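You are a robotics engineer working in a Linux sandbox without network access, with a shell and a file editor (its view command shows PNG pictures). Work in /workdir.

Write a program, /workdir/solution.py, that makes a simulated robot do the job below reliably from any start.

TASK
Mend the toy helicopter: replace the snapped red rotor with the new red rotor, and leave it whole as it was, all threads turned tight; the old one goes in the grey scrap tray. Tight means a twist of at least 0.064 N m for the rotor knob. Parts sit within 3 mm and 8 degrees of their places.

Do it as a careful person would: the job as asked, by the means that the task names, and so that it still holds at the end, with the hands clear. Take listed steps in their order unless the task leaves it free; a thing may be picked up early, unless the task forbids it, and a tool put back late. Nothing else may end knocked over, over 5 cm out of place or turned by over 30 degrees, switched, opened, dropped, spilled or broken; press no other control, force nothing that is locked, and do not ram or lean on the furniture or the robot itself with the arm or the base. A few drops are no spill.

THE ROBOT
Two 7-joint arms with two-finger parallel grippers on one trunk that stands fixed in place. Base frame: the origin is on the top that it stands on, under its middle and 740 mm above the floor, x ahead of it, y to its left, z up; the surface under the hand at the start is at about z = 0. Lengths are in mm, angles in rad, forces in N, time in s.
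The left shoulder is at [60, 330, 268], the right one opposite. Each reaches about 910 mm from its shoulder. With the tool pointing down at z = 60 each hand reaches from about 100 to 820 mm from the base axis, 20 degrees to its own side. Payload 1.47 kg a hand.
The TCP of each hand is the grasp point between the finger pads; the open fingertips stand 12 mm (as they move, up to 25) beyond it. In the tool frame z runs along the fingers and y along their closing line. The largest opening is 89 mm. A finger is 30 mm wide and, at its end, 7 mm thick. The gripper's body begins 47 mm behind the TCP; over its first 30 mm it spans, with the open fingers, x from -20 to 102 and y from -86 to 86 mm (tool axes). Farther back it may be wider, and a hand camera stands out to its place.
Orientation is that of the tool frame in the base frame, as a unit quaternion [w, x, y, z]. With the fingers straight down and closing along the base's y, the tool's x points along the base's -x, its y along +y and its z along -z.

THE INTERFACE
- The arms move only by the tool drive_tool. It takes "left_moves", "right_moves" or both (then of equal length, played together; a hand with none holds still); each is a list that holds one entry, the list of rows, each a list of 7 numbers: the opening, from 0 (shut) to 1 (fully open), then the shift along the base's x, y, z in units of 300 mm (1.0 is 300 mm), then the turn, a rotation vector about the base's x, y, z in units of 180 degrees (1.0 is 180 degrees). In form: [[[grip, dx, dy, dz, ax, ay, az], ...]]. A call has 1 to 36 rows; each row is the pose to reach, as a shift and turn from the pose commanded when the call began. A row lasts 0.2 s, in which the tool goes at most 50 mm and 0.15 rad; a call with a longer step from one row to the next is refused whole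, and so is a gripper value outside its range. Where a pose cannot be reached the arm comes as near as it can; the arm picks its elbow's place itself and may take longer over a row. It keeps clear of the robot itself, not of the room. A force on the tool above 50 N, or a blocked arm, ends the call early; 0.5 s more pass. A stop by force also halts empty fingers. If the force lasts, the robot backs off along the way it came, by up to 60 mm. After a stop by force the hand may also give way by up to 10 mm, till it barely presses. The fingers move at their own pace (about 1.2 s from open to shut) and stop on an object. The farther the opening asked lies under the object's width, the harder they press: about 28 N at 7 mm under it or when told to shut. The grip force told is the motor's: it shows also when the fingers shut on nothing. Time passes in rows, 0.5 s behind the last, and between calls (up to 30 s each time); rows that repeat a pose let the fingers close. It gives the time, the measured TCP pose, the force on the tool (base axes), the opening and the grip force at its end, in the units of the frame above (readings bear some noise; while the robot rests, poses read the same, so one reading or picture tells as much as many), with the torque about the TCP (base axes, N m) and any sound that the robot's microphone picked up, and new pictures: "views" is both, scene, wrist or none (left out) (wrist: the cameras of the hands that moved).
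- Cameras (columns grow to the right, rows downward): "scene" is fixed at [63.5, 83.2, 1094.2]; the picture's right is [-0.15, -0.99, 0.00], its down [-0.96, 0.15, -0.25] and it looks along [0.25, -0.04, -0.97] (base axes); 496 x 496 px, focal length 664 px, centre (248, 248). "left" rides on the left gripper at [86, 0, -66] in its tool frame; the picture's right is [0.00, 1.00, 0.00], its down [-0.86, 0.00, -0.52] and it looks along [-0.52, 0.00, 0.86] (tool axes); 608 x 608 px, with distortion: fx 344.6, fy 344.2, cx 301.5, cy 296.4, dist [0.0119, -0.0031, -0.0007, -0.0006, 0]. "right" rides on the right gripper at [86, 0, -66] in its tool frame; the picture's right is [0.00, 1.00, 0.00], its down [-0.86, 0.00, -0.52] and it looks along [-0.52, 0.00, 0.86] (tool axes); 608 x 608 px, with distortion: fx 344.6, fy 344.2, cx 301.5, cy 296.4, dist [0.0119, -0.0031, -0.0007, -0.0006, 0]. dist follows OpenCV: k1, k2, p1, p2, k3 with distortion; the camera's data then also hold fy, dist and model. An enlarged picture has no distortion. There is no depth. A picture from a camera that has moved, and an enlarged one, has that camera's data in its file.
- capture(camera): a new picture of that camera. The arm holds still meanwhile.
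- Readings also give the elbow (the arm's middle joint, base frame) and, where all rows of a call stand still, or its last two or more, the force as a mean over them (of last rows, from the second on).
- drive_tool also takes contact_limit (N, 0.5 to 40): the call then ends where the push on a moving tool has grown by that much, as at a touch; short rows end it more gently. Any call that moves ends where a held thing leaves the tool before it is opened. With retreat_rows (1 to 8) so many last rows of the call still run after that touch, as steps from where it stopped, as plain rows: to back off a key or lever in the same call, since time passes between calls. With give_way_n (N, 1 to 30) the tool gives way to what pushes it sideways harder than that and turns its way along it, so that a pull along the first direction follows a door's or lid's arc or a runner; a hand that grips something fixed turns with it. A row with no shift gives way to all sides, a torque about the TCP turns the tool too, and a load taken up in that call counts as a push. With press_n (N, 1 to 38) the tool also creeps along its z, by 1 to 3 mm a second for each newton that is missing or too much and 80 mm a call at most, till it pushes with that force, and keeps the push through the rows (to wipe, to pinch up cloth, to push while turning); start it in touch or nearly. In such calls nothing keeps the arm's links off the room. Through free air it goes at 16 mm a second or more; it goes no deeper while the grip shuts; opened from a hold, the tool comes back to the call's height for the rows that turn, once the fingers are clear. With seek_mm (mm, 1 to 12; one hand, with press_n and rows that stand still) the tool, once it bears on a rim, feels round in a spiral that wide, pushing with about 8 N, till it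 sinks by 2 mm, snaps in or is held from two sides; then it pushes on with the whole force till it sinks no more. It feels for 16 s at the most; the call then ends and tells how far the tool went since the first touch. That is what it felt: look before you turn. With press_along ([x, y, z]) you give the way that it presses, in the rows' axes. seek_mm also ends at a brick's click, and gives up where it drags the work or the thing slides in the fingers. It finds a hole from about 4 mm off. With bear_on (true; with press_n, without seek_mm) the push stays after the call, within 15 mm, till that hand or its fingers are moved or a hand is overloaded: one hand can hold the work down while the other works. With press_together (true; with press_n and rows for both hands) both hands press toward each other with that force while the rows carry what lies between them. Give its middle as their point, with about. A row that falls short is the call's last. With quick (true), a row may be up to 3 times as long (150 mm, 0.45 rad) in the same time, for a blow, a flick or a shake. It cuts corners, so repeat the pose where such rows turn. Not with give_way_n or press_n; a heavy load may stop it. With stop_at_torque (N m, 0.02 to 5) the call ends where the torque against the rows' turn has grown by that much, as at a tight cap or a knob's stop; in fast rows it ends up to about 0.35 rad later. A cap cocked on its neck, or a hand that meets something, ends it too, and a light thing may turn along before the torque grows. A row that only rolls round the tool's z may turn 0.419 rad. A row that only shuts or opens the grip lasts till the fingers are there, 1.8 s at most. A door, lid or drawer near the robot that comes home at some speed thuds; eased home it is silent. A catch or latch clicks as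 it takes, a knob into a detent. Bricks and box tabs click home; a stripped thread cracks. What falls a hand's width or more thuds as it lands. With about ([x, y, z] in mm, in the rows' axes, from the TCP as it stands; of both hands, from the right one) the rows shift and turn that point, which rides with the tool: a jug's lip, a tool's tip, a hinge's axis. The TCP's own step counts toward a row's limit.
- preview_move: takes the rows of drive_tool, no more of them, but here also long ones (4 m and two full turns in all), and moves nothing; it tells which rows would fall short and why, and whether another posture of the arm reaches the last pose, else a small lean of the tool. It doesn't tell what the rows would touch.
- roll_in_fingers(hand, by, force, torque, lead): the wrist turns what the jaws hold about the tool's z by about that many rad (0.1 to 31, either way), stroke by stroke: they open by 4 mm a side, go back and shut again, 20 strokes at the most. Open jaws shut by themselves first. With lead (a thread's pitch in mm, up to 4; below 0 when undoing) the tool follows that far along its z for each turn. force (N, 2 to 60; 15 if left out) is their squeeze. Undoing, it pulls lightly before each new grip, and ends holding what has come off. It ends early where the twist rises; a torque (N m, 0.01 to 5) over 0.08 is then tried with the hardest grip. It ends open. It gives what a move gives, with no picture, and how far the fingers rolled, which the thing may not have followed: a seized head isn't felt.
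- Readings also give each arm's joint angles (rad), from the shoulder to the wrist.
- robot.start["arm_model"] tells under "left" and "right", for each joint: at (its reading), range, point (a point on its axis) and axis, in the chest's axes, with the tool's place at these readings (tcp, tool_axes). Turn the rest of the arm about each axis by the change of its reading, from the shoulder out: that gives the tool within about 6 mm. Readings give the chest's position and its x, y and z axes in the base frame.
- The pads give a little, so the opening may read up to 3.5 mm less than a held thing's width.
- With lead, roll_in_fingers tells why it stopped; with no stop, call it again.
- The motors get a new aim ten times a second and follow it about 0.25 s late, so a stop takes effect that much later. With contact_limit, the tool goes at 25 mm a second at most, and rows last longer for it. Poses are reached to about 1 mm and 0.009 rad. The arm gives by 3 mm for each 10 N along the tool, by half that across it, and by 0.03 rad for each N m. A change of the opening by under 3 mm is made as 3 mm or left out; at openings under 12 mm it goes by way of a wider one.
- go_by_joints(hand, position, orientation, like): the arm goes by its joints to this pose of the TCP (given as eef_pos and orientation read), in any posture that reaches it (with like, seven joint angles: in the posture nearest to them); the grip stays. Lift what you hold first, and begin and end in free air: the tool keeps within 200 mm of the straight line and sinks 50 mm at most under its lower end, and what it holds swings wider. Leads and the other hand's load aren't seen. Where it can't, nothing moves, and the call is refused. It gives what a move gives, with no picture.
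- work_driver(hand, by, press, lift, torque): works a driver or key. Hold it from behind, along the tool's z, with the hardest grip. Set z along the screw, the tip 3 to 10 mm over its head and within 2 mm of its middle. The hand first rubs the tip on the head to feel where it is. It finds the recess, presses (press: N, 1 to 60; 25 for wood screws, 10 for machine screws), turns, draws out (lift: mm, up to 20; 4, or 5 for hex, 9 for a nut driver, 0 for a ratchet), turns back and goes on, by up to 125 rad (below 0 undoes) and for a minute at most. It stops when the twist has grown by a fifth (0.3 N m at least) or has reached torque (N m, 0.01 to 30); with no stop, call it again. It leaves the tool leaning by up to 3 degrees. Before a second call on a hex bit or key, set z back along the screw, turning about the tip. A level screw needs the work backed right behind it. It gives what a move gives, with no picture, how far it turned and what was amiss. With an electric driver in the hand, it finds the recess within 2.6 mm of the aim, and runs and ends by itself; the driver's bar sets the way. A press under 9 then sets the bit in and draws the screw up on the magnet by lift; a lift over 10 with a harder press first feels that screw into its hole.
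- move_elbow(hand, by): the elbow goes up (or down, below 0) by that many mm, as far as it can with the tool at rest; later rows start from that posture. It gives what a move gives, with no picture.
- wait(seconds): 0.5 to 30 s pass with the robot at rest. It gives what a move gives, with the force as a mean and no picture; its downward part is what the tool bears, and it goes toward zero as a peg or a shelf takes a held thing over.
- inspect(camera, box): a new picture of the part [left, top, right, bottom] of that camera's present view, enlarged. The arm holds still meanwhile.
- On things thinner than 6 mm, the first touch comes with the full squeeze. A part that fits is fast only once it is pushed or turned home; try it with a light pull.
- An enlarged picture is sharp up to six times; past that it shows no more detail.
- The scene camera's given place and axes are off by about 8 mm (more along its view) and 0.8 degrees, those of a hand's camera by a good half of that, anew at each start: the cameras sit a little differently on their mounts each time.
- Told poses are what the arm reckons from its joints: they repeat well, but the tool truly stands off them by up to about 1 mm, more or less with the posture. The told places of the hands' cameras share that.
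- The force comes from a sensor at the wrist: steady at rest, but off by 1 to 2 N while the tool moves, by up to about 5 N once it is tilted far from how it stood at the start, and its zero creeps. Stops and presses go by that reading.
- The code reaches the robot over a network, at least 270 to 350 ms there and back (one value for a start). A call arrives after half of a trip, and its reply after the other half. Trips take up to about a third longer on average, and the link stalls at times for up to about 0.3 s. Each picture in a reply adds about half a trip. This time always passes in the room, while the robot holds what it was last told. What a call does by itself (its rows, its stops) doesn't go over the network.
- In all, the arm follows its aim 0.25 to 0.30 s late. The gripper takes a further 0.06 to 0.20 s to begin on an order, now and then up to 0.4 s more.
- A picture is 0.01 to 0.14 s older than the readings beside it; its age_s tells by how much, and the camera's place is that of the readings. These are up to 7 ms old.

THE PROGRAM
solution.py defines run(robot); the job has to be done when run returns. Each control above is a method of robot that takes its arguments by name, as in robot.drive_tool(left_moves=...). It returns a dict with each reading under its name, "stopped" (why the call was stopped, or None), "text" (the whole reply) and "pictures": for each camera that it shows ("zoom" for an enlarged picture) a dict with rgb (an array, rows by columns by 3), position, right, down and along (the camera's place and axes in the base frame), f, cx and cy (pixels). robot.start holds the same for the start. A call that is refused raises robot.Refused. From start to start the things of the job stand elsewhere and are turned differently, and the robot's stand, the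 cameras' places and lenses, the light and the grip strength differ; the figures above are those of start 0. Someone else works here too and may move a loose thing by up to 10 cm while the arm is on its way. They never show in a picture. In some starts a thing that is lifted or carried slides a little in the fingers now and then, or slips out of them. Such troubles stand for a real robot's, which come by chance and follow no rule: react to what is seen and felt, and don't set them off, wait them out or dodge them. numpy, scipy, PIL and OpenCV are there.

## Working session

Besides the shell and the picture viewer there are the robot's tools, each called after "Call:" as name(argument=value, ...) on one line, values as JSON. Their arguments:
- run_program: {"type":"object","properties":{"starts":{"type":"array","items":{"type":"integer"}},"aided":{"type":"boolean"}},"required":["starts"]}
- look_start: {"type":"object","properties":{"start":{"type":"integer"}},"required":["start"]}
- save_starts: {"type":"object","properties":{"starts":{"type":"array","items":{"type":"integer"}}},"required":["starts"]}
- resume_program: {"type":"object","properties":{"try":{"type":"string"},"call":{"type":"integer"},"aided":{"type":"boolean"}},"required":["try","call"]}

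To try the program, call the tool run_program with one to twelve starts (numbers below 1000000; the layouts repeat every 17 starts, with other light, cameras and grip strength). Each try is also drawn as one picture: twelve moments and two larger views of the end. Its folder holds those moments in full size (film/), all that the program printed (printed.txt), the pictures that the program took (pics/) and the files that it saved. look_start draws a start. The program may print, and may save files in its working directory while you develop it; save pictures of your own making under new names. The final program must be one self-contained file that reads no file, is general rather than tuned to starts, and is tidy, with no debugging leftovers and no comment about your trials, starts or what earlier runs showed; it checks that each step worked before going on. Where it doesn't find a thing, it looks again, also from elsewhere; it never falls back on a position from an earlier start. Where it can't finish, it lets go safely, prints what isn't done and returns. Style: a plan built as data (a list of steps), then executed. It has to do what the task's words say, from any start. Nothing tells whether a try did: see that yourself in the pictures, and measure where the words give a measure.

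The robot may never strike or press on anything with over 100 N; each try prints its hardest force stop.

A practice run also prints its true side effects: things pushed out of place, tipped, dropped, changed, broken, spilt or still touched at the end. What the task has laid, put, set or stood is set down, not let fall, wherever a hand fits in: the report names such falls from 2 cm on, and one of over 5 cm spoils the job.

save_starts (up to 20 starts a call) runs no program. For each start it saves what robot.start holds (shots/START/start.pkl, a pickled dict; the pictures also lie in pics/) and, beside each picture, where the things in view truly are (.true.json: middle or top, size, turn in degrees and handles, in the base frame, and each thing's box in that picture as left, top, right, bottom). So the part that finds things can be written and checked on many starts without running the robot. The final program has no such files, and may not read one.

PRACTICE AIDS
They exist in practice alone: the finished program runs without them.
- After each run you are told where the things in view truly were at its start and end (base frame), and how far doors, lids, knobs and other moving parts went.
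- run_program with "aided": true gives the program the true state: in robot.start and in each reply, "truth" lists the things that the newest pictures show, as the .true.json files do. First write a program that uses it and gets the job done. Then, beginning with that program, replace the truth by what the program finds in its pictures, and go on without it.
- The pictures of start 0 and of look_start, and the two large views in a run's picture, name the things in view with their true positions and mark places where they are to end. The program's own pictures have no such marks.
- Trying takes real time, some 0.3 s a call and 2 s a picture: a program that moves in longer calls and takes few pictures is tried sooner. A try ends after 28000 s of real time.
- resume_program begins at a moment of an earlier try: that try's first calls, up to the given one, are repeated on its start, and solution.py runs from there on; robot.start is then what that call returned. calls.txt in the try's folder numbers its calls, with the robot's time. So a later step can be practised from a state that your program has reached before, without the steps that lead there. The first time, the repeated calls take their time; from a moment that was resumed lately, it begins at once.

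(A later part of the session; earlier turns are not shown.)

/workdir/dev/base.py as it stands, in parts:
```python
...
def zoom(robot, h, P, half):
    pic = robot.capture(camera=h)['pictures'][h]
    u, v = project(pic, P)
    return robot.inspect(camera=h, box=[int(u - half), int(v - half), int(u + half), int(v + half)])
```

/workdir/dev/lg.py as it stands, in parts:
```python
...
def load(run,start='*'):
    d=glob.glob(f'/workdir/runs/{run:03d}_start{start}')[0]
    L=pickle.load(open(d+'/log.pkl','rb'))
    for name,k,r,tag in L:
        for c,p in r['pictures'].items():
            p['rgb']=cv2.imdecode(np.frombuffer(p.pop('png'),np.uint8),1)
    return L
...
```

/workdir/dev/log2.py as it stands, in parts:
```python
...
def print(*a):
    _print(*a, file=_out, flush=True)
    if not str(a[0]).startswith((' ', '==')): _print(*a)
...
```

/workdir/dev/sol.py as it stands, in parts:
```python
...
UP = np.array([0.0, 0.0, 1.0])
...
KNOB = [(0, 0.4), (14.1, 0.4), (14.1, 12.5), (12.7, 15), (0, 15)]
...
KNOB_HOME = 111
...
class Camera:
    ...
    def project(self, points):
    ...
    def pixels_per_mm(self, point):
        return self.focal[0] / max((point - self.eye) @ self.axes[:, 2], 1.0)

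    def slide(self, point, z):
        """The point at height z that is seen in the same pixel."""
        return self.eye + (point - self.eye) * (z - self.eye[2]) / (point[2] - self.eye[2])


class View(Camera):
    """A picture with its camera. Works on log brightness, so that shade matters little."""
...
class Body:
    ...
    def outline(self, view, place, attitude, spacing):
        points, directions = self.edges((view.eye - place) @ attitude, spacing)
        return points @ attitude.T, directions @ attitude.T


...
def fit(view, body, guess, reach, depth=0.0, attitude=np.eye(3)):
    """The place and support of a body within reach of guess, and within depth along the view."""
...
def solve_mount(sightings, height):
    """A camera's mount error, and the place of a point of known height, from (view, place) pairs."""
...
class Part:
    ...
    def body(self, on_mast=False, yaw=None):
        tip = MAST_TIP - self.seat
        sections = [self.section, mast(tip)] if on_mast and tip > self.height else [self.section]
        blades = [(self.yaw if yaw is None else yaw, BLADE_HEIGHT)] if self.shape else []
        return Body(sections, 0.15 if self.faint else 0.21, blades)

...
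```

Call:
run_program(starts=[102,103,104,105,106,107,108,109,110], aided=false)

```text
start 102: the program ran to its end; ended at 853 s after 475 calls; force stops 0; side effects: none; picture: runs/029_start102/film.png
truly, at the start (base frame, mm): toy helicopter middle [178.0, -7.0, 61.0], turned -122.0 degrees; new red rotor middle [351.0, -154.0, 11.0], turned -81.0 degrees; yellow rotor middle [159.0, -38.0, 103.0], turned -14.0 degrees; rotor knob middle [159.0, -38.0, 119.0], turned -122.0 degrees; snapped red rotor middle [162.0, -23.0, 73.0], turned -102.0 degrees; heli tray left top [347.0, 234.0, 4.0], turned -98.0 degrees; helicopter leaflet middle [614.0, -196.0, 133.0], turned -95.0 degrees; cream spares tray middle [351.0, -154.0, 7.0], turned -81.0 degrees; teal painting t-shirt middle [563.0, 170.0, 37.0], its own corners (two of the hem, then the upper outer ends) [[483.0, 171.0, 2.0], [557.0, 182.0, 1.0], [612.0, 77.0, 1.0], [509.0, 253.0, 1.0]], the middle of its top edge [647.0, 157.0, 5.0], 19% lying open; grey scrap tray middle [347.0, 234.0, 10.0], turned -98.0 degrees
truly, at the end (base frame, mm): toy helicopter middle [154.0, 2.0, 61.0], turned -113.0 degrees; new red rotor middle [140.0, -32.0, 73.0], turned -91.0 degrees; rotor spacer middle [140.0, -32.0, 88.0], turned -99.0 degrees; yellow rotor middle [140.0, -32.0, 103.0], turned -5.0 degrees; rotor knob middle [140.0, -32.0, 119.0], turned 105.0 degrees; snapped red rotor middle [351.0, 250.0, 11.0], turned -97.0 degrees; heli tray left top [347.0, 234.0, 4.0], turned -98.0 degrees; cream spares tray middle [351.0, -154.0, 7.0], turned -81.0 degrees; teal painting t-shirt middle [563.0, 170.0, 37.0], its own corners (two of the hem, then the upper outer ends) [[483.0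, 171.0, 2.0], [557.0, 182.0, 1.0], [612.0, 77.0, 1.0], [509.0, 253.0, 1.0]], the middle of its top edge [647.0, 157.0, 5.0], 19% lying open; helicopter leaflet middle [614.0, -196.0, 133.0], turned -95.0 degrees; grey scrap tray middle [347.0, 234.0, 10.0], turned -98.0 degrees
The helicopter is mended.

start 103: the program ran to its end; ended at 930 s after 510 calls; force stops 0; side effects: none; picture: runs/029_start103/film.png
truly, at the start (base frame, mm): toy helicopter middle [223.0, 113.0, 61.0], turned -104.0 degrees; new red rotor middle [294.0, -145.0, 11.0], turned -99.0 degrees; yellow rotor middle [214.0, 77.0, 103.0], turned 3.0 degrees; rotor knob middle [214.0, 77.0, 119.0], turned -104.0 degrees; snapped red rotor middle [212.0, 92.0, 73.0], turned -84.0 degrees; heli tray left top [276.0, 414.0, 4.0], turned -105.0 degrees; helicopter leaflet middle [534.0, -175.0, 133.0], turned -86.0 degrees; teal painting t-shirt middle [513.0, 220.0, 37.0], its own corners (two of the hem, then the upper outer ends) [[433.0, 221.0, 2.0], [507.0, 232.0, 1.0], [562.0, 127.0, 1.0], [459.0, 303.0, 1.0]], the middle of its top edge [598.0, 207.0, 5.0], 19% lying open; grey scrap tray middle [276.0, 414.0, 10.0], turned -105.0 degrees; cream spares tray middle [294.0, -145.0, 7.0], turned -99.0 degrees
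truly, at the end (base frame, mm): toy helicopter middle [226.0, 102.0, 61.0], turned -108.0 degrees; new red rotor middle [215.0, 68.0, 73.0], turned 93.0 degrees; rotor spacer middle [215.0, 68.0, 88.0], turned -109.0 degrees; yellow rotor middle [215.0, 67.0, 103.0], turned -179.0 degrees; rotor knob middle [214.0, 67.0, 119.0], turned 114.0 degrees; snapped red rotor middle [273.0, 399.0, 11.0], turned 75.0 degrees; heli tray left top [276.0, 414.0, 4.0], turned -105.0 degrees; helicopter leaflet middle [534.0, -175.0, 133.0], turned -86.0 degrees; cream spares tray middle [294.0, -145.0, 7.0], turned -99.0 degrees; grey scrap tray middle [276.0, 414.0, 10.0], turned -105.0 degrees; teal painting t-shirt middle [513.0, 220.0, 37.0], its own corners (two of the hem, then the upper outer ends) [[433.0, 221.0, 2.0], [507.0, 232.0, 1.0], [562.0, 127.0, 1.0], [459.0, 303.0, 1.0]], the middle of its top edge [598.0, 207.0, 5.0], 19% lying open
The helicopter is mended.

start 104: the program ran to its end; ended at 925 s after 489 calls; force stops 0; side effects: none; picture: runs/029_start104/film.png
truly, at the start (base frame, mm): toy helicopter middle [229.0, 83.0, 61.0], turned -143.0 degrees; new red rotor middle [334.0, -196.0, 11.0], turned -92.0 degrees; rotor spacer middle [199.0, 61.0, 88.0], turned -143.0 degrees; yellow rotor middle [199.0, 61.0, 103.0], turned -35.0 degrees; rotor knob middle [199.0, 61.0, 119.0], turned -143.0 degrees; snapped red rotor middle [208.0, 74.0, 73.0], turned -123.0 degrees; heli tray left top [374.0, 358.0, 4.0], turned -86.0 degrees; helicopter leaflet middle [562.0, -238.0, 133.0], turned -102.0 degrees; cream spares tray middle [334.0, -196.0, 7.0], turned -92.0 degrees; grey scrap tray middle [374.0, 358.0, 10.0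], turned -86.0 degrees; teal painting t-shirt middle [563.0, 170.0, 37.0], its own corners (two of the hem, then the upper outer ends) [[483.0, 171.0, 2.0], [557.0, 182.0, 1.0], [612.0, 77.0, 1.0], [509.0, 253.0, 1.0]], the middle of its top edge [647.0, 157.0, 5.0], 19% lying open
truly, at the end (base frame, mm): toy helicopter middle [241.0, 74.0, 61.0], turned -148.0 degrees; new red rotor middle [210.0, 55.0, 73.0], turned -127.0 degrees; rotor spacer middle [210.0, 54.0, 88.0], turned 14.0 degrees; yellow rotor middle [210.0, 55.0, 103.0], turned -41.0 degrees; rotor knob middle [210.0, 55.0, 119.0], turned 60.0 degrees; snapped red rotor middle [379.0, 344.0, 11.0], turned 94.0 degrees; heli tray left top [374.0, 358.0, 4.0], turned -86.0 degrees; helicopter leaflet middle [562.0, -238.0, 133.0], turned -102.0 degrees; cream spares tray middle [334.0, -196.0, 7.0], turned -92.0 degrees; grey scrap tray middle [374.0, 358.0, 10.0], turned -86.0 degrees; teal painting t-shirt middle [563.0, 170.0, 37.0], its own corners (two of the hem, then the upper outer ends) [[483.0, 171.0, 2.0], [557.0, 182.0, 1.0], [612.0, 77.0, 1.0], [509.0, 253.0, 1.0]], the middle of its top edge [647.0, 157.0, 5.0], 19% lying open
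The helicopter is mended.

start 105: the program ran to its end; ended at 921 s after 502 calls; force stops 0; side effects: none; picture: runs/029_start105/film.png
truly, at the start (base frame, mm): toy helicopter middle [229.0, 94.0, 61.0], turned -97.0 degrees; new red rotor middle [309.0, -196.0, 11.0], turned -88.0 degrees; rotor spacer middle [225.0, 58.0, 88.0], turned -97.0 degrees; yellow rotor middle [225.0, 58.0, 103.0], turned 11.0 degrees; rotor knob middle [225.0, 58.0, 119.0], turned -97.0 degrees; snapped red rotor middle [221.0, 73.0, 73.0], turned -77.0 degrees; heli tray left top [277.0, 375.0, 4.0], turned -56.0 degrees; helicopter leaflet middle [552.0, -196.0, 133.0], turned -99.0 degrees; grey scrap tray middle [277.0, 375.0, 10.0], turned -56.0 degrees; cream spares tray middle [309.0, -196.0, 7.0], turned -88.0 degrees; teal painting t-shirt middle [513.0, 220.0, 37.0], its own corners (two of the hem, then the upper outer ends) [[433.0, 221.0, 2.0], [507.0, 232.0, 1.0], [562.0, 127.0, 1.0], [459.0, 303.0, 1.0]], the middle of its top edge [598.0, 207.0, 5.0], 19% lying open
truly, at the end (base frame, mm): toy helicopter middle [244.0, 86.0, 61.0], turned -106.0 degrees; new red rotor middle [234.0, 51.0, 73.0], turned -84.0 degrees; rotor spacer middle [234.0, 51.0, 88.0], turned -105.0 degrees; yellow rotor middle [234.0, 51.0, 103.0], turned 3.0 degrees; rotor knob middle [234.0, 51.0, 119.0], turned 117.0 degrees; snapped red rotor middle [272.0, 391.0, 11.0], turned -55.0 degrees; heli tray left top [277.0, 375.0, 4.0], turned -56.0 degrees; helicopter leaflet middle [552.0, -196.0, 133.0], turned -99.0 degrees; cream spares tray middle [309.0, -196.0, 7.0], turned -88.0 degrees; teal painting t-shirt middle [513.0, 220.0, 37.0],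 its own corners (two of the hem, then the upper outer ends) [[433.0, 221.0, 2.0], [507.0, 232.0, 1.0], [562.0, 127.0, 1.0], [459.0, 303.0, 1.0]], the middle of its top edge [598.0, 207.0, 5.0], 19% lying open; grey scrap tray middle [277.0, 375.0, 10.0], turned -56.0 degrees
The helicopter is mended.

start 106: the program ran to its end; ended at 971 s after 528 calls; force stops 0; side effects: none; picture: runs/029_start106/film.png
truly, at the start (base frame, mm): toy helicopter middle [285.0, 151.0, 61.0], turned -141.0 degrees; new red rotor middle [363.0, -134.0, 11.0], turned -89.0 degrees; rotor spacer middle [256.0, 128.0, 88.0], turned -141.0 degrees; yellow rotor middle [256.0, 128.0, 103.0], turned -33.0 degrees; rotor knob middle [256.0, 128.0, 119.0], turned -141.0 degrees; snapped red rotor middle [264.0, 141.0, 73.0], turned -121.0 degrees; heli tray left top [344.0, 447.0, 4.0], turned -93.0 degrees; helicopter leaflet middle [597.0, -65.0, 133.0], turned -86.0 degrees; grey scrap tray middle [344.0, 447.0, 10.0], turned -93.0 degrees; teal painting t-shirt middle [563.0, 270.0, 37.0], its own corners (two of the hem, then the upper outer ends) [[483.0, 271.0, 2.0], [557.0, 282.0, 1.0], [612.0, 177.0, 1.0], [509.0, 353.0, 1.0]], the middle of its top edge [648.0, 257.0, 5.0], 19% lying open; cream spares tray middle [363.0, -134.0, 7.0], turned -89.0 degrees
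truly, at the end (base frame, mm): toy helicopter middle [284.0, 152.0, 61.0], turned -141.0 degrees; new red rotor middle [255.0, 129.0, 73.0], turned -119.0 degrees; rotor spacer middle [255.0, 128.0, 88.0], turned -130.0 degrees; yellow rotor middle [256.0, 128.0, 103.0], turned -33.0 degrees; rotor knob middle [255.0, 129.0, 119.0], turned 60.0 degrees; snapped red rotor middle [346.0, 432.0, 11.0], turned 87.0 degrees; heli tray left top [344.0, 447.0, 4.0], turned -93.0 degrees; grey scrap tray middle [344.0, 447.0, 10.0], turned -93.0 degrees; cream spares tray middle [363.0, -134.0, 7.0], turned -89.0 degrees; teal painting t-shirt middle [563.0, 270.0, 37.0], its own corners (two of the hem, then the upper outer ends) [[483.0, 271.0, 2.0], [557.0, 282.0, 1.0], [612.0, 177.0, 1.0], [509.0, 353.0, 1.0]], the middle of its top edge [648.0, 257.0, 5.0], 19% lying open; helicopter leaflet middle [597.0, -65.0, 133.0], turned -86.0 degrees
mount the spacer: the right hand falls short of [ 273. -346.   64.]
The helicopter is mended.

start 107: the program ran to its end; ended at 949 s after 500 calls; force stops 0; side effects: none; picture: runs/029_start107/film.png
truly, at the start (base frame, mm): toy helicopter middle [195.0, 117.0, 61.0], turned -41.0 degrees; new red rotor middle [355.0, -230.0, 11.0], turned -74.0 degrees; yellow rotor middle [223.0, 93.0, 103.0], turned 67.0 degrees; rotor knob middle [223.0, 93.0, 119.0], turned -41.0 degrees; snapped red rotor middle [208.0, 98.0, 73.0], turned -21.0 degrees; heli tray left top [315.0, 368.0, 4.0], turned -80.0 degrees; helicopter leaflet middle [575.0, -166.0, 133.0], turned -89.0 degrees; grey scrap tray middle [315.0, 368.0, 10.0], turned -80.0 degrees; cream spares tray middle [355.0, -230.0, 7.0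], turned -74.0 degrees; teal painting t-shirt middle [563.0, 170.0, 37.0], its own corners (two of the hem, then the upper outer ends) [[483.0, 171.0, 2.0], [557.0, 182.0, 1.0], [612.0, 77.0, 1.0], [509.0, 253.0, 1.0]], the middle of its top edge [647.0, 157.0, 5.0], 19% lying open
truly, at the end (base frame, mm): toy helicopter middle [189.0, 123.0, 61.0], turned -48.0 degrees; new red rotor middle [214.0, 95.0, 73.0], turned 154.0 degrees; rotor spacer middle [214.0, 94.0, 88.0], turned -48.0 degrees; yellow rotor middle [213.0, 95.0, 103.0], turned 61.0 degrees; rotor knob middle [214.0, 95.0, 119.0], turned 168.0 degrees; snapped red rotor middle [316.0, 383.0, 11.0], turned -81.0 degrees; heli tray left top [315.0, 368.0, 4.0], turned -80.0 degrees; cream spares tray middle [355.0, -230.0, 7.0], turned -74.0 degrees; helicopter leaflet middle [575.0, -166.0, 133.0], turned -89.0 degrees; grey scrap tray middle [315.0, 368.0, 10.0], turned -80.0 degrees
The helicopter is mended.

start 108: the program ran to its end; ended at 186 s after 82 calls; force stops 0; side effects: none; picture: runs/029_start108/film.png
truly, at the start (base frame, mm): toy helicopter middle [262.0, 130.0, 61.0], turned -94.0 degrees; new red rotor middle [248.0, -143.0, 11.0], turned -90.0 degrees; yellow rotor middle [259.0, 93.0, 103.0], turned 14.0 degrees; rotor knob middle [259.0, 93.0, 119.0], turned -94.0 degrees; snapped red rotor middle [255.0, 108.0, 73.0], turned -74.0 degrees; helicopter leaflet middle [496.0, -154.0, 133.0], turned -87.0 degrees; teal painting t-shirt middle [463.0, 271.0, 37.0], its own corners (two of the hem, then the upper outer ends) [[383.0, 272.0, 2.0], [457.0, 282.0, 1.0], [512.0, 177.0, 1.0], [409.0, 354.0, 1.0]], the middle of its top edge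 [547.0, 257.0, 5.0], 19% lying open; grey scrap tray middle [269.0, 405.0, 10.0], turned -101.0 degrees; cream spares tray middle [248.0, -143.0, 7.0], turned -90.0 degrees
truly, at the end (base frame, mm): toy helicopter middle [262.0, 130.0, 61.0], turned -94.0 degrees; new red rotor middle [248.0, -143.0, 11.0], turned -90.0 degrees; rotor spacer middle [259.0, 93.0, 88.0], turned -94.0 degrees; yellow rotor middle [259.0, 93.0, 103.0], turned 14.0 degrees; rotor knob middle [259.0, 93.0, 119.0], turned -94.0 degrees; snapped red rotor middle [255.0, 108.0, 73.0], turned -74.0 degrees; heli tray left top [269.0, 405.0, 4.0], turned -101.0 degrees; helicopter leaflet middle [496.0, -154.0, 133.0], turned -87.0 degrees; teal painting t-shirt middle [463.0, 271.0, 37.0], its own corners (two of the hem, then the upper outer ends) [[383.0, 272.0, 2.0], [457.0, 282.0, 1.0], [512.0, 177.0, 1.0], [409.0, 354.0, 1.0]], the middle of its top edge [547.0, 257.0, 5.0], 19% lying open; cream spares tray middle [248.0, -143.0, 7.0], turned -90.0 degrees; grey scrap tray middle [269.0, 405.0, 10.0], turned -101.0 degrees
calibrate the camera: the knob isn't where it was seen before
calibrate the camera: the knob isn't where it was seen before
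calibrate the camera: the views of the knob disagree by 3.2 mm
calibrate the camera: the views of the knob disagree by 3.1 mm
Not done: calibrate the camera; map the free room on the table; note how the rotors stand; loosen the knob; unscrew the knob; lay the knob aside; lay the yellow rotor aside; lay the spacer aside; change to the hand that reaches the scrap tray; calibrate that hand's camera; put the snapped rotor in the scrap tray; change to the right hand; mount the new rotor; turn the new rotor true; mount the spacer; mount the yellow rotor; start the knob on its thread; screw the knob down; tighten the knob; stand the helicopter as it stood; turn both rotors true; move the hand clear.

start 109: the program ran to its end; ended at 900 s after 493 calls; force stops 0; side effects: none; picture: runs/029_start109/film.png
truly, at the start (base frame, mm): toy helicopter middle [204.0, -175.0, 61.0], turned -107.0 degrees; new red rotor middle [236.0, -415.0, 11.0], turned -112.0 degrees; rotor spacer middle [194.0, -210.0, 88.0], turned -107.0 degrees; yellow rotor middle [194.0, -210.0, 103.0], turned 1.0 degrees; rotor knob middle [194.0, -210.0, 119.0], turned -107.0 degrees; snapped red rotor middle [193.0, -194.0, 73.0], turned -87.0 degrees; heli tray left top [199.0, 146.0, 4.0], turned -78.0 degrees; helicopter leaflet middle [503.0, -425.0, 133.0], turned -90.0 degrees; teal painting t-shirt middle [463.0, -29.0, 37.0], its own corners (two of the hem, then the upper outer ends) [[383.0, -28.0, 2.0], [457.0, -18.0, 1.0], [512.0, -123.0, 1.0], [409.0, 54.0, 1.0]], the middle of its top edge [547.0, -43.0, 5.0], 19% lying open; cream spares tray middle [236.0, -415.0, 7.0], turned -112.0 degrees; grey scrap tray middle [199.0, 146.0, 10.0], turned -78.0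 degrees
truly, at the end (base frame, mm): toy helicopter middle [205.0, -175.0, 61.0], turned -107.0 degrees; new red rotor middle [194.0, -210.0, 73.0], turned 95.0 degrees; rotor spacer middle [194.0, -210.0, 88.0], turned -105.0 degrees; yellow rotor middle [194.0, -211.0, 103.0], turned 3.0 degrees; rotor knob middle [194.0, -210.0, 119.0], turned 139.0 degrees; snapped red rotor middle [197.0, 161.0, 11.0], turned -78.0 degrees; heli tray left top [199.0, 146.0, 4.0], turned -78.0 degrees; helicopter leaflet middle [503.0, -425.0, 133.0], turned -90.0 degrees; cream spares tray middle [236.0, -415.0, 7.0], turned -112.0 degrees; teal painting t-shirt middle [463.0, -29.0, 37.0], its own corners (two of the hem, then the upper outer ends) [[383.0, -28.0, 2.0], [457.0, -18.0, 1.0], [512.0, -123.0, 1.0], [409.0, 54.0, 1.0]], the middle of its top edge [547.0, -43.0, 5.0], 19% lying open
The helicopter is mended.

start 110: the program ran to its end; ended at 883 s after 494 calls; force stops 0; side effects: none; picture: runs/029_start110/film.png
truly, at the start (base frame, mm): toy helicopter middle [187.0, 13.0, 61.0], turned -122.0 degrees; new red rotor middle [279.0, -242.0, 11.0], turned -99.0 degrees; yellow rotor middle [168.0, -19.0, 103.0], turned -14.0 degrees; rotor knob middle [168.0, -19.0, 119.0], turned -122.0 degrees; snapped red rotor middle [171.0, -4.0, 73.0], turned -102.0 degrees; heli tray left top [298.0, 309.0, 4.0], turned -76.0 degrees; helicopter leaflet middle [538.0, -215.0, 133.0], turned -83.0 degrees; teal painting t-shirt middle [513.0, 121.0, 37.0], its own corners (two of the hem, then the upper outer ends) [[433.0, 122.0, 2.0], [507.0, 132.0, 1.0], [562.0, 27.0, 1.0], [459.0, 204.0, 1.0]], the middle of its top edge [597.0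, 107.0, 5.0], 19% lying open; cream spares tray middle [279.0, -242.0, 7.0], turned -99.0 degrees; grey scrap tray middle [298.0, 309.0, 10.0], turned -76.0 degrees
truly, at the end (base frame, mm): toy helicopter middle [188.0, 21.0, 61.0], turned -129.0 degrees; new red rotor middle [165.0, -8.0, 73.0], turned -108.0 degrees; rotor spacer middle [165.0, -8.0, 88.0], turned -130.0 degrees; yellow rotor middle [165.0, -8.0, 103.0], turned -20.0 degrees; rotor knob middle [165.0, -8.0, 119.0], turned 103.0 degrees; snapped red rotor middle [298.0, 324.0, 11.0], turned -76.0 degrees; heli tray left top [298.0, 309.0, 4.0], turned -76.0 degrees; helicopter leaflet middle [538.0, -215.0, 133.0], turned -83.0 degrees; cream spares tray middle [279.0, -242.0, 7.0], turned -99.0 degrees; grey scrap tray middle [298.0, 309.0, 10.0], turned -76.0 degrees; teal painting t-shirt middle [513.0, 121.0, 37.0], its own corners (two of the hem, then the upper outer ends) [[433.0, 122.0, 2.0], [507.0, 132.0, 1.0], [562.0, 27.0, 1.0], [459.0, 204.0, 1.0]], the middle of its top edge [597.0, 107.0, 5.0], 19% lying open
The helicopter is mended.
```

```bash
cd /workdir && ls runs/029_start108 runs/029_start108/pics | head -100 && cat runs/029_start108/calls.txt | cut -c1-200 | head -90; ls dev dev/src
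```

```text
runs/029_start108:
calls.txt
film
film.png
pics
printed.txt
solution.py

runs/029_start108/pics:
000_left.json
000_left.png
000_right.json
000_right.png
000_scene.json
000_scene.png
006_right.json
006_right.png
008_right.json
008_right.png
011_right.json
011_right.png
014_right.json
014_right.png
016_right.json
016_right.png
019_right.json
019_right.png
023_left.json
023_left.png
030_right.json
030_right.png
033_zoom.json
033_zoom.png
038_zoom.json
038_zoom.png
046_right.json
046_right.png
048_zoom.json
048_zoom.png
053_zoom.json
053_zoom.png
061_right.json
061_right.png
063_zoom.json
063_zoom.png
067_zoom.json
067_zoom.png
072_zoom.json
072_zoom.png
077_zoom.json
077_zoom.png
084_right.json
084_right.png
087_zoom.json
087_zoom.png
091_zoom.json
091_zoom.png
095_zoom.json
095_zoom.png
100_zoom.json
100_zoom.png
1 1.2 s drive_tool
2 2.9 s drive_tool
3 4.1 s drive_tool
4 10.1 s drive_tool
5 10.4 s capture
6 14.8 s drive_tool
7 15.2 s capture
8 19.7 s drive_tool
9 20.1 s capture
10 23.1 s drive_tool
11 23.4 s capture
12 27.6 s drive_tool
13 27.9 s capture
14 33.8 s drive_tool
15 34.1 s capture
16 36.8 s drive_tool
17 42.0 s drive_tool
18 42.4 s capture
19 48.1 s drive_tool
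20 49.2 s drive_tool
21 53.2 s drive_tool
22 54.6 s drive_tool
23 54.9 s capture
24 58.4 s drive_tool
25 58.8 s inspect
26 63.8 s drive_tool
27 69.7 s drive_tool
28 70.1 s inspect
29 72.1 s drive_tool
30 73.2 s drive_tool
31 74.3 s drive_tool
32 75.8 s drive_tool
33 81.6 s drive_tool
34 82.0 s capture
35 85.7 s drive_tool
36 86.1 s inspect
37 91.0 s drive_tool
38 96.1 s drive_tool
39 96.5 s inspect
40 98.6 s drive_tool
41 99.7 s drive_tool
42 100.9 s drive_tool
43 102.4 s drive_tool
44 108.2 s drive_tool
45 108.5 s capture
46 112.2 s drive_tool
47 112.6 s inspect
48 117.5 s drive_tool
49 122.7 s drive_tool
50 123.0 s inspect
51 124.7 s drive_tool
52 128.8 s drive_tool
53 130.2 s drive_tool
54 130.5 s inspect
55 132.0 s drive_tool
56 136.3 s drive_tool
57 137.6 s drive_tool
58 138.0 s inspect
59 139.9 s drive_tool
60 141.0 s drive_tool
61 142.2 s drive_tool
62 143.8 s drive_tool
63 146.5 s drive_tool
64 146.9 s capture
65 150.7 s drive_tool
66 151.1 s inspect
67 156.0 s drive_tool
68 161.2 s drive_tool
69 161.6 s inspect
70 163.2 s drive_tool
71 167.3 s drive_tool
72 168.6 s drive_tool
73 169.0 s inspect
74 170.4 s drive_tool
75 174.8 s drive_tool
76 176.1 s drive_tool
77 176.5 s inspect
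78 178.3 s drive_tool
79 179.5 s drive_tool
80 180.7 s drive_tool
81 182.4 s drive_tool
82 185.6 s drive_tool
dev:
a1.py
a2.py
a3.py
a4.py
a5.py
base.py
cams.py
e1.py
e2.py
e3.py
e4.py
e5.py
e6.py
e7.py
e8.py
e9.py
ed.py
lg.py
log.py
log2.py
m1.py
mk.sh
mont.py
mv.py
rep.py
replay.py
res.py
show.py
sol.py
src
st.py
t1.py
t2.py
t2b.py
t2c.py
t3.py
t4.py
tr.py
v1.py
v10.py
v11.py
v12.py
v13.py
v14.py
v15.py
v16.py
v17.py
v18.py
v2.py
v3.py
v4.py
v5.py
v6.py
v7.py
v8.py
v9.py
vis.py
x1.py
x2.py

dev/src:
10_head.py
20_vision.py
30_shapes.py
40_outline.py
50_room.py
60_arm.py
70_job.py
80_plan.py
```

View /workdir/runs/029_start108/film.png

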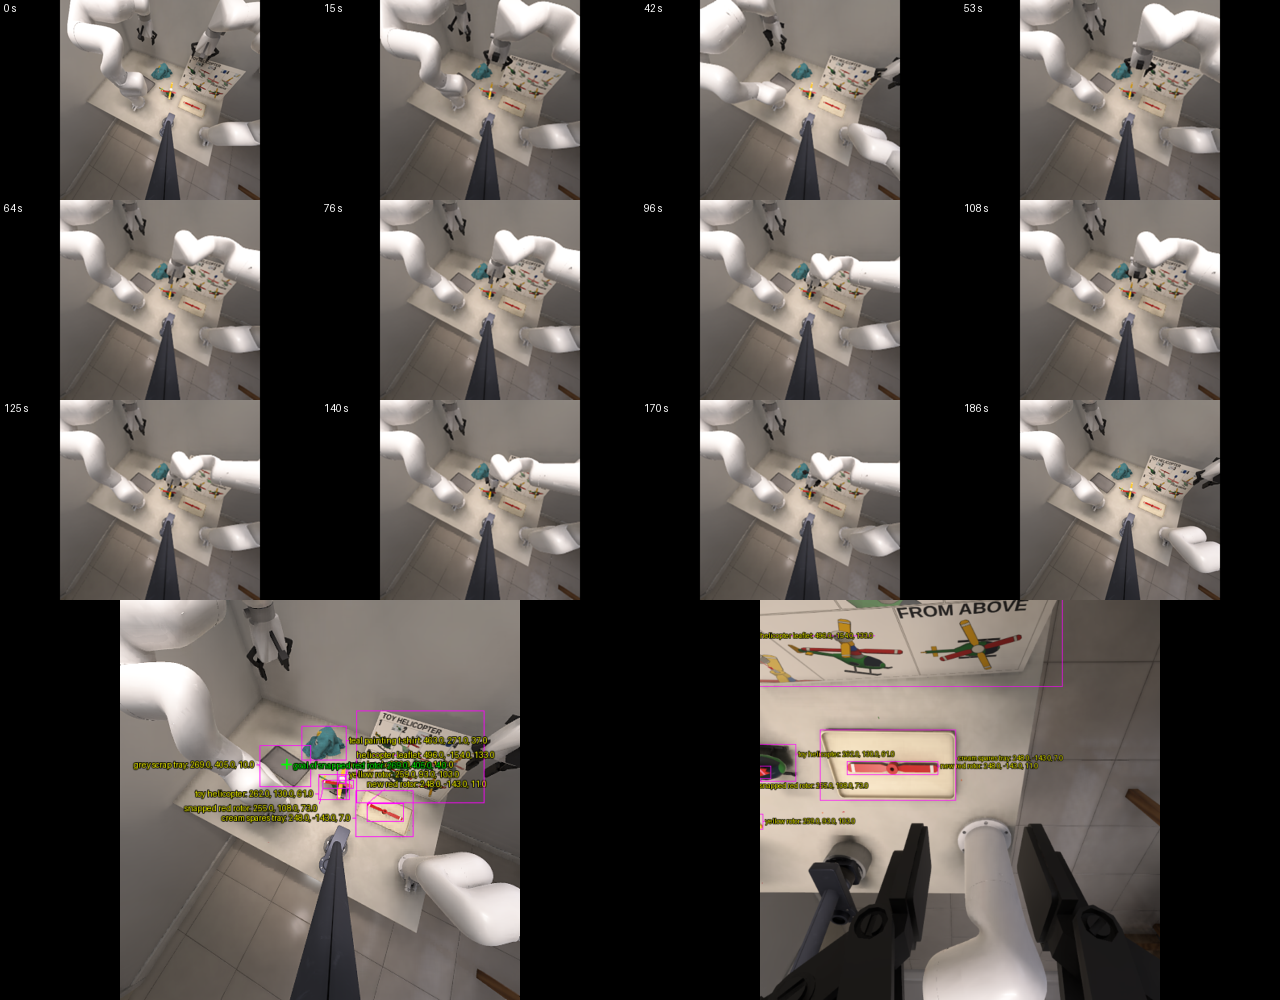

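```bash
cd /workdir && cat dev/replay.py | head -60; python3 - <<'E'
import cv2,numpy as np,glob
fs=sorted(glob.glob('runs/029_start108/pics/*zoom.png'))
ims=[cv2.resize(cv2.imread(f),(320,320)) for f in fs]
for f,i in zip(fs,ims): cv2.putText(i,f[-12:-9],(5,20),0,0.7,(255,255,255),2)
print(cv2.imread(fs[0]).shape)
while len(ims)%4: ims.append(ims[0]*0)
cv2.imwrite('/tmp/m108.png',np.vstack([np.hstack(ims[i:i+4]) for i in range(0,len(ims),4)]))
E
cat runs/029_start108/pics/033_zoom.json
```

```text
import sys,pickle,resource,time,numpy as np,cv2
run_,start=int(sys.argv[1]),sys.argv[2]; N=int(sys.argv[3]) if len(sys.argv)>3 else 10**9
L=pickle.load(open(f'/workdir/runs/{run_:03d}_start{start}/log.pkl','rb'))[:N]
def dec(r):
    r=dict(r); r['pictures']={c:dict(p,rgb=cv2.imdecode(np.frombuffer(p['png'],np.uint8),1)) for c,p in r['pictures'].items()}; return r
class End(BaseException): pass
def rss(): return resource.getrusage(resource.RUSAGE_SELF).ru_maxrss//1024
class R:
    class Refused(Exception): pass
    start=dec(L[0][2]); i=0; m=0; t=time.process_time()
    def __getattr__(s,n):
        def g(**k):
            s.i+=1
            if s.i>=len(L): raise End
            dt=time.process_time()-s.t
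            if rss()>s.m+10 or dt>2: s.m=rss(); print(s.i,n,L[s.i][3],'rss',s.m,'dt %.1f'%dt)
            if L[s.i][0]!=n: print('diverged',s.i,n,L[s.i][0]); raise End
            r=dec(L[s.i][2]); s.t=time.process_time(); return r
        return g
print('before import',rss())
import sol
print('after import',rss())
try: sol.run(R())
except End: pass
print('end',rss(),time.process_time())
(608, 608, 3)
{"position": [303.2, 163.3, 335.8], "right": [0.8955, -0.4451, -0.0014], "down": [-0.381, -0.768, 0.5148], "along": [-0.2302, -0.4605, -0.8573], "f": 1588.1, "cx": 310.7, "cy": 558.9, "age_s": 0.04}
```

View /tmp/m108.png

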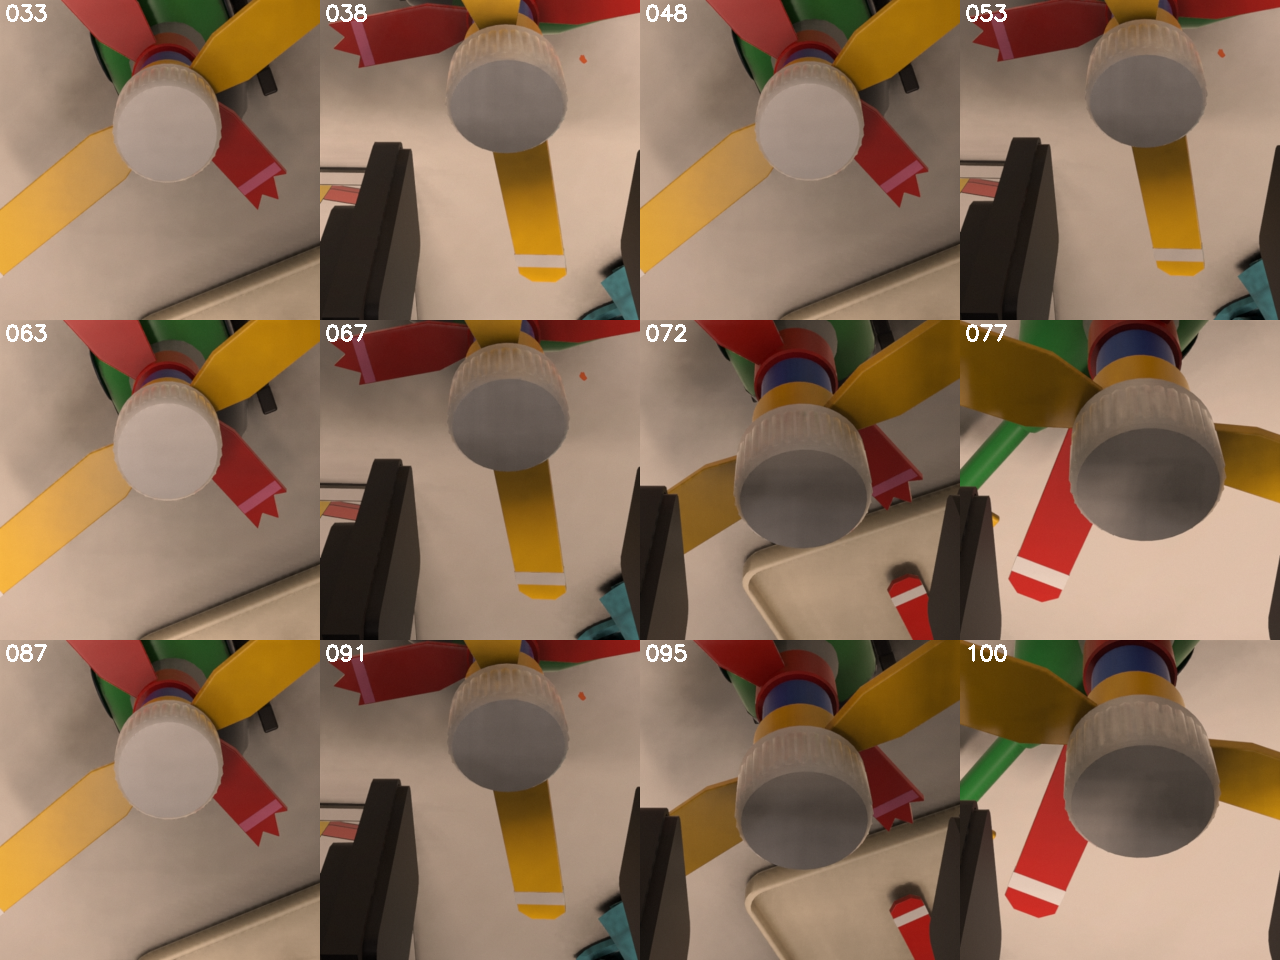

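```bash
cd /workdir/dev && cat > c1.py <<'E'
import sys,json,glob,cv2,numpy as np
from sol import *
d=sys.argv[1]; true=np.array([float(v) for v in sys.argv[2:5]])
def pic(f):
    p=json.load(open(f[:-4]+'.json')); p['rgb']=cv2.imread(f)[...,::-1].copy(); return p
fs=sorted(glob.glob(d+'/pics/*zoom.png'))[:12]
knob=Part("knob", KNOB, KNOB_HOME, faint=True)
S=[];ims=[]
for f in fs:
    v=View(pic(f),np.zeros(6))
    pl,sc=fit(v,knob.body(True),true,20,depth=16)
    print(f[-12:],np.round(pl-true,1),round(sc,3),'flat',np.round(v.slide(pl+15*UP,126)-true-15*UP,1), 'ppm %.1f'%v.pixels_per_mm(true))
    S.append((v,pl+15*UP))
    im=cv2.imread(f)
    pts,_=knob.body(True).outline(v,pl,np.eye(3),0.6)
    for u in v.project(pl+pts): cv2.circle(im,tuple(int(round(x)) for x in u),1,(0,255,0),-1)
    ims.append(cv2.resize(im,(400,400)))
for a in (4,8):
    m,p,e=solve_mount(S[a:a+4],126); print(np.round(m[:3],1),np.round(np.degrees(m[3:]),2),np.round(p,1),e)
cv2.imwrite('/tmp/m.png',np.vstack([np.hstack(ims[i:i+4]) for i in (4,8)]))
E
python3 c1.py ../runs/029_start108 259 93 111
```

```text
033_zoom.png [11.6  3.3  7.2] 0.371 flat [10.4  0.9 -0. ] ppm 6.8
038_zoom.png [-7.1  8.2  5.4] 0.344 flat [-3.4  8.7  0. ] ppm 7.1
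048_zoom.png [11.7  3.1  6.8] 0.379 flat [10.6  0.9  0. ] ppm 6.8
053_zoom.png [-7.   8.3  6. ] 0.354 flat [-2.8  8.9  0. ] ppm 7.1
063_zoom.png [11.5  3.   6.8] 0.375 flat [10.5  0.8  0. ] ppm 6.8
067_zoom.png [-6.9  8.2  6.1] 0.348 flat [-2.6  8.9  0. ] ppm 7.1
072_zoom.png [10.3  2.8  5.4] 0.422 flat [ 8.8 -1.5  0. ] ppm 8.1
077_zoom.png [-2.8 -9.6  6.1] 0.463 flat [-6.2 -6.   0. ] ppm 9.2
087_zoom.png [11.5  3.1  6.7] 0.381 flat [10.4  0.9  0. ] ppm 6.8
091_zoom.png [-7.1  8.2  6. ] 0.355 flat [-2.9  8.9  0. ] ppm 7.1
095_zoom.png [10.1  2.7  5.7] 0.425 flat [ 8.5 -1.7  0. ] ppm 8.1
100_zoom.png [-2.5 -9.8  6. ] 0.456 flat [-5.8 -6.1  0. ] ppm 9.2
[-7.4  1.9  8.4] [-0.31 -0.39 -0.18] [259.2  93.4 126. ] 0.4223535386957735
[-7.4  2.   8.5] [-0.29 -0.34 -0.28] [259.1  93.4 126. ] 0.2893613729104061
```

View /tmp/m.png

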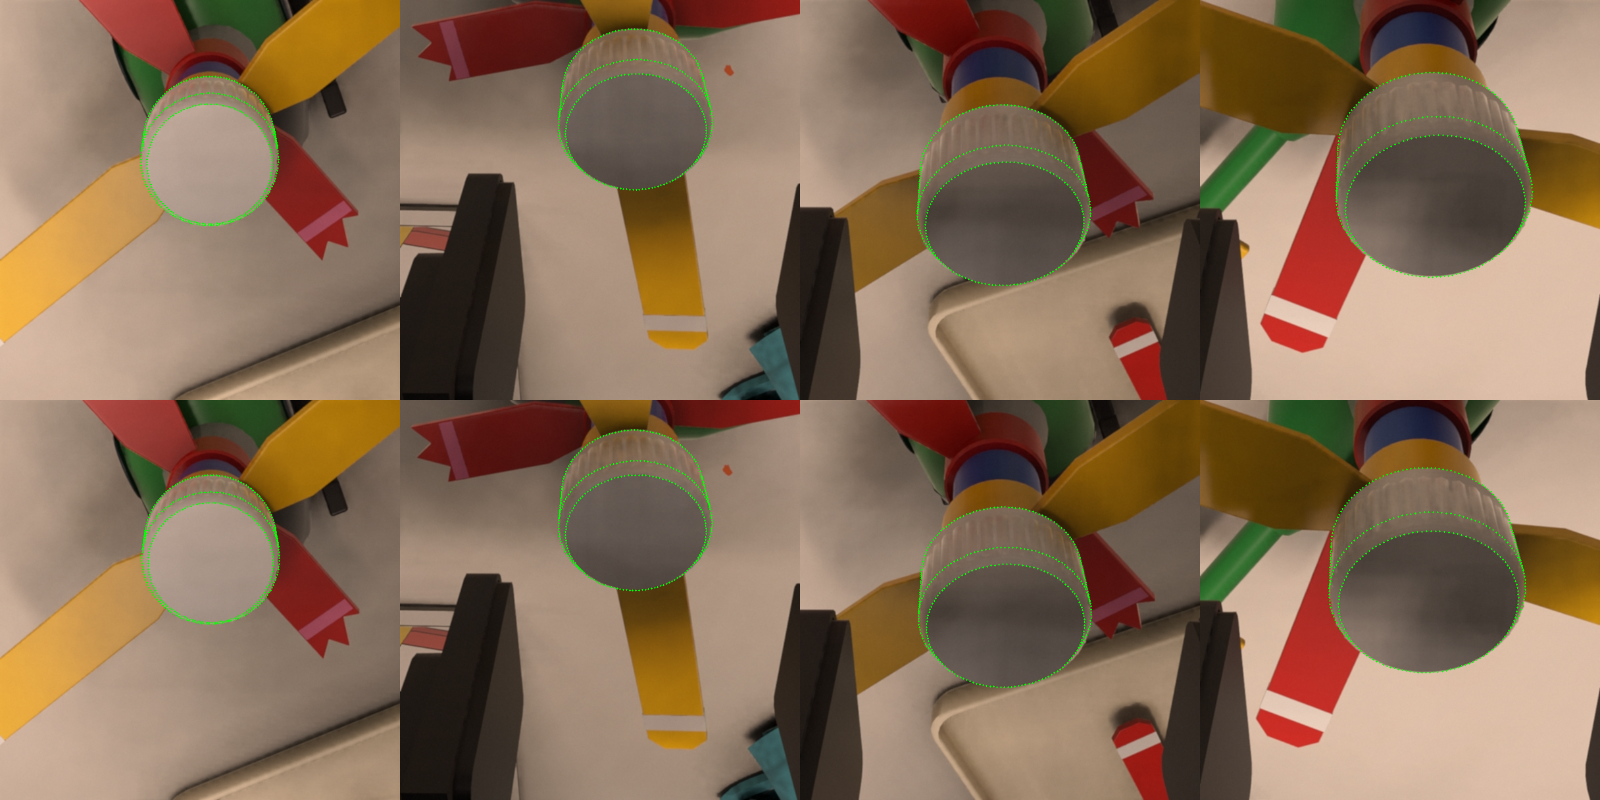

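```bash
cd /workdir/dev && cat > c2.py <<'E'
import sys,json,glob,cv2,numpy as np,re,os
from multiprocessing import Pool
from sol import *
def pic(f):
    p=json.load(open(f[:-4]+'.json')); p['rgb']=cv2.imread(f)[...,::-1].copy(); return p
knob=Part("knob", KNOB, KNOB_HOME, faint=True)
def one(d):
    fs=sorted(glob.glob(d+'/pics/*zoom.png'))[:4]
    if len(fs)<4: return d,None
    S=[];sc=[];mount=np.zeros(6);offs=[]
    v=View(pic(fs[0]),mount)
    # point at the middle of the picture
    ray=v.axes@np.array([*((np.array([304,304])-v.centre)/v.focal),1]); guess=v.eye+ray*(123-v.eye[2])/ray[2]-12*UP
    for f,reach in zip(fs,(32,32,14,10)):
        v=View(pic(f),mount)
        pl,s=fit(v,knob.body(True),guess,reach,depth=min(0.7*reach,18))
        fl=v.slide(pl,111); offs.append((round(abs(fl-guess).max(),1),round(float(np.linalg.norm(pl-fl)),1)))
        S.append((v,pl+15*UP)); sc.append(round(float(s),2))
        mount,p,e=solve_mount(S,126); guess=p-15*UP
    return d,(np.round(mount[:3],1),np.round(np.degrees(mount[3:]),2),round(e,2),sc,offs)
ds=sorted(glob.glob('../runs/02[4-9]_start*'))
with Pool(4) as P:
    for d,r in P.imap(one,ds): print(d[8:],*(r or []))
E
nproc; free -g | head -2; time python3 c2.py 2>&1 | sed 's/np.float64//g'
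```

```text
2
               total        used        free      shared  buff/cache   available
Mem:               3           0           3           0           0           3
024_start14 [-20.1 -15.4 -18.7] [ 2.29 -1.8  -3.71] 2.23 [0.02, 0.03, 0.05, 0.0] [((7.6), 10.0), ((15.6), 13.6), ((14.2), 4.9), ((12.3), 12.6)]
025_start14
026_start14
027_start14 [-0.5  1.9  0.5] [0.28 0.36 0.22] 0.19 [0.37, 0.41, 0.38, 0.41] [((1.1), 0.4), ((2.0), 0.4), ((1.1), 0.4), ((0.2), 0.0)]
027_start25 [-3.4 -1.5  0.9] [-0.04  0.12  0.11] 0.15 [0.43, 0.38, 0.38, 0.39] [((5.9), 1.4), ((4.8), 0.0), ((0.5), 0.3), ((0.3), 0.1)]
027_start26 [ 2.9 -3.6 -6.5] [-0.27  0.08  0.08] 0.34 [0.33, 0.45, 0.46, 0.49] [((6.4), 4.0), ((10.9), 0.4), ((0.6), 0.9), ((0.3), 0.0)]
027_start27 [-1.  -3.  -5.6] [0.21 0.16 0.14] 0.46 [0.36, 0.41, 0.39, 0.44] [((3.3), 0.6), ((6.2), 3.4), ((0.4), 0.0), ((0.2), 0.5)]
027_start28 [ 2.2 -2.7 -0.2] [ 0.1   0.02 -0.01] 0.3 [0.37, 0.44, 0.43, 0.47] [((8.9), 3.1), ((4.4), 2.1), ((0.1), 0.4), ((0.1), 0.4)]
027_start29 [ 2.2 -2.1 -1.8] [-0.35  0.43  0.21] 0.19 [0.36, 0.41, 0.44, 0.47] [((2.0), 1.7), ((6.9), 0.4), ((1.1), 0.3), ((0.3), 0.4)]
027_start31 [5.2 2.3 0.1] [ 0.02 -0.17 -0.19] 0.16 [0.36, 0.43, 0.43, 0.47] [((5.6), 0.3), ((9.0), 1.3), ((0.6), 0.4), ((0.2), 0.0)]
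027_start33 [2.2 1.3 2.7] [ 0.03 -0.19 -0.17] 0.25 [0.36, 0.43, 0.39, 0.43] [((2.4), 2.0), ((4.4), 0.4), ((0.6), 0.7), ((0.4), 0.3)]
027_start34 [-4.2 -0.8 -8.7] [-0.11 -0.12 -0.04] 0.38 [0.32, 0.36, 0.43, 0.42] [((8.0), 6.1), ((10.6), 2.9), ((0.4), 0.3), ((0.0), 0.8)]
028_start27 [-0.7 -3.4 -5.5] [0.14 0.08 0.07] 0.44 [0.36, 0.41, 0.39, 0.44] [((2.4), 0.5), ((6.0), 3.0), ((0.3), 0.4), ((0.2), 0.4)]
028_start30 [-0.7  1.7  2.2] [-0.28 -0.1  -0.04] 0.15 [0.39, 0.41, 0.41, 0.44] [((2.4), 0.8), ((6.3), 0.4), ((0.4), 0.4), ((0.2), 0.1)]
028_start32 [-0.2 -2.3  3.7] [-0.22 -0.25 -0.14] 0.23 [0.34, 0.38, 0.37, 0.43] [((2.1), 5.4), ((2.8), 0.8), ((0.5), 0.1), ((0.5), 0.3)]
028_start35 [-0.5  4.9 -6.4] [-0.    0.5   0.32] 0.53 [0.36, 0.38, 0.41, 0.45] [((3.0), 8.2), ((2.2), 1.7), ((1.0), 0.7), ((0.4), 0.8)]
028_start36 [-0.3 -3.   2.3] [-0.08 -0.05 -0.03] 0.08 [0.37, 0.45, 0.44, 0.45] [((4.4), 3.9), ((1.7), 0.0), ((0.2), 0.1), ((0.1), 0.1)]
028_start37 [1.4 0.9 6.2] [ 0.17 -0.27 -0.15] 0.36 [0.35, 0.36, 0.41, 0.44] [((2.9), 7.2), ((6.2), 1.9), ((0.7), 0.0), ((0.3), 0.4)]
028_start38 [ 1.7  2.  -6.8] [0.05 0.23 0.13] 0.18 [0.35, 0.42, 0.44, 0.45] [((3.4), 6.2), ((4.5), 1.8), ((0.4), 0.1), ((0.2), 0.0)]
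028_start40 [-2.1 -2.1 -7. ] [-0.24  0.04  0.11] 0.21 [0.39, 0.37, 0.42, 0.44] [((5.6), 4.8), ((6.7), 1.4), ((0.7), 0.0), ((0.3), 0.4)]
028_start41 [ 1.  -2.  -3.3] [-0.72 -0.19 -0.13] 0.23 [0.39, 0.4, 0.44, 0.42] [((1.8), 2.8), ((2.1), 0.8), ((1.6), 0.3), ((0.2), 0.4)]
029_start102 [ 1.6 -4.4 -4.4] [0.25 0.32 0.14] 0.23 [0.34, 0.42, 0.39, 0.45] [((11.0), 0.2), ((10.7), 1.5), ((0.6), 0.1), ((0.1), 0.3)]
029_start103 [-1.5  2.1 -9. ] [-0.26 -0.17 -0.07] 0.21 [0.42, 0.42, 0.43, 0.42] [((4.3), 10.2), ((5.2), 0.1), ((0.4), 0.5), ((0.3), 0.0)]
029_start104 [-2.5 -4.3 -5.1] [0.53 0.35 0.17] 0.25 [0.33, 0.42, 0.42, 0.44] [((13.6), 0.1), ((10.4), 1.5), ((1.1), 0.5), ((0.2), 0.3)]
029_start105 [-0.3 -1.6  2.7] [-0.15  0.38  0.25] 0.33 [0.35, 0.39, 0.41, 0.44] [((0.0), 4.0), ((2.1), 1.2), ((0.7), 0.4), ((0.3), 0.4)]
029_start106 [-1.6  0.3 -9.8] [-0.28  0.19  0.13] 0.29 [0.34, 0.39, 0.43, 0.43] [((4.1), 7.9), ((4.8), 2.5), ((0.6), 0.1), ((0.3), 0.4)]
029_start107 [-0.6 -2.6 -2.6] [-0.03 -0.15 -0.09] 0.2 [0.34, 0.44, 0.42, 0.47] [((1.6), 0.4), ((4.8), 0.4), ((0.3), 0.5), ((0.1), 0.3)]
029_start108 [-7.9  3.   8.5] [-0.03 -0.22 -0.03] 0.29 [0.37, 0.34, 0.38, 0.36] [((6.7), 6.9), ((19.3), 0.8), ((0.2), 1.3), ((0.5), 0.4)]
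029_start109 [-3.4  0.8 -4.5] [ 0.15 -0.01  0.03] 0.14 [0.42, 0.39, 0.46, 0.42] [((4.2), 3.7), ((6.7), 0.8), ((0.3), 0.1), ((0.4), 0.3)]
029_start110 [-0.2 -1.4 -2.9] [ 0.11 -0.13 -0.07] 0.25 [0.32, 0.44, 0.44, 0.45] [((6.1), 0.9), ((4.0), 0.9), ((0.3), 0.4), ((0.2), 0.4)]
real	0m42.763s
user	1m15.185s
sys	0m7.048s
```

```bash
cd /workdir && python3 - <<'E'
import json,glob,numpy as np
for f in sorted(glob.glob('runs/029_start106/pics/*.json')):
    p=json.load(open(f)); e=np.array(p['position']); a=np.array(p['along'])
    if 'zoom' in f:
        r=np.array(p['right']);d=np.array(p['down']); ray=a+r*(304-p['cx'])/p['f']+d*(304-p['cy'])/p['f']
        q=e+ray*(12-e[2])/ray[2]
        if e[2]<160: print(f[-14:],np.round(e),np.round(q))
    elif e[1]<-200: print(f[-14:],np.round(e))
E
```

```text
000_scene.json [ 119. -627.  651.]
016_right.json [ 435. -280.  416.]
/212_zoom.json [202. -81. 127.] [121. -60.  12.]
/240_zoom.json [ 221. -123.  127.] [200. -42.  12.]
/267_zoom.json [ 326. -236.  129.] [ 348. -317.   12.]
/318_zoom.json [350. 533. 132.] [343. 444.  12.]
/328_zoom.json [359. -45. 128.] [ 362. -130.   12.]
/362_zoom.json [ 423. -276.  129.] [ 351. -318.   12.]
364_right.json [ 424. -276.  335.]
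/374_zoom.json [ 272. -259.  129.] [ 272. -343.   12.]
375_right.json [ 272. -259.  130.]
/403_zoom.json [ 222. -124.  126.] [200. -42.  12.]
/433_zoom.json [206. -61. 128.] [122. -60.  12.]
```

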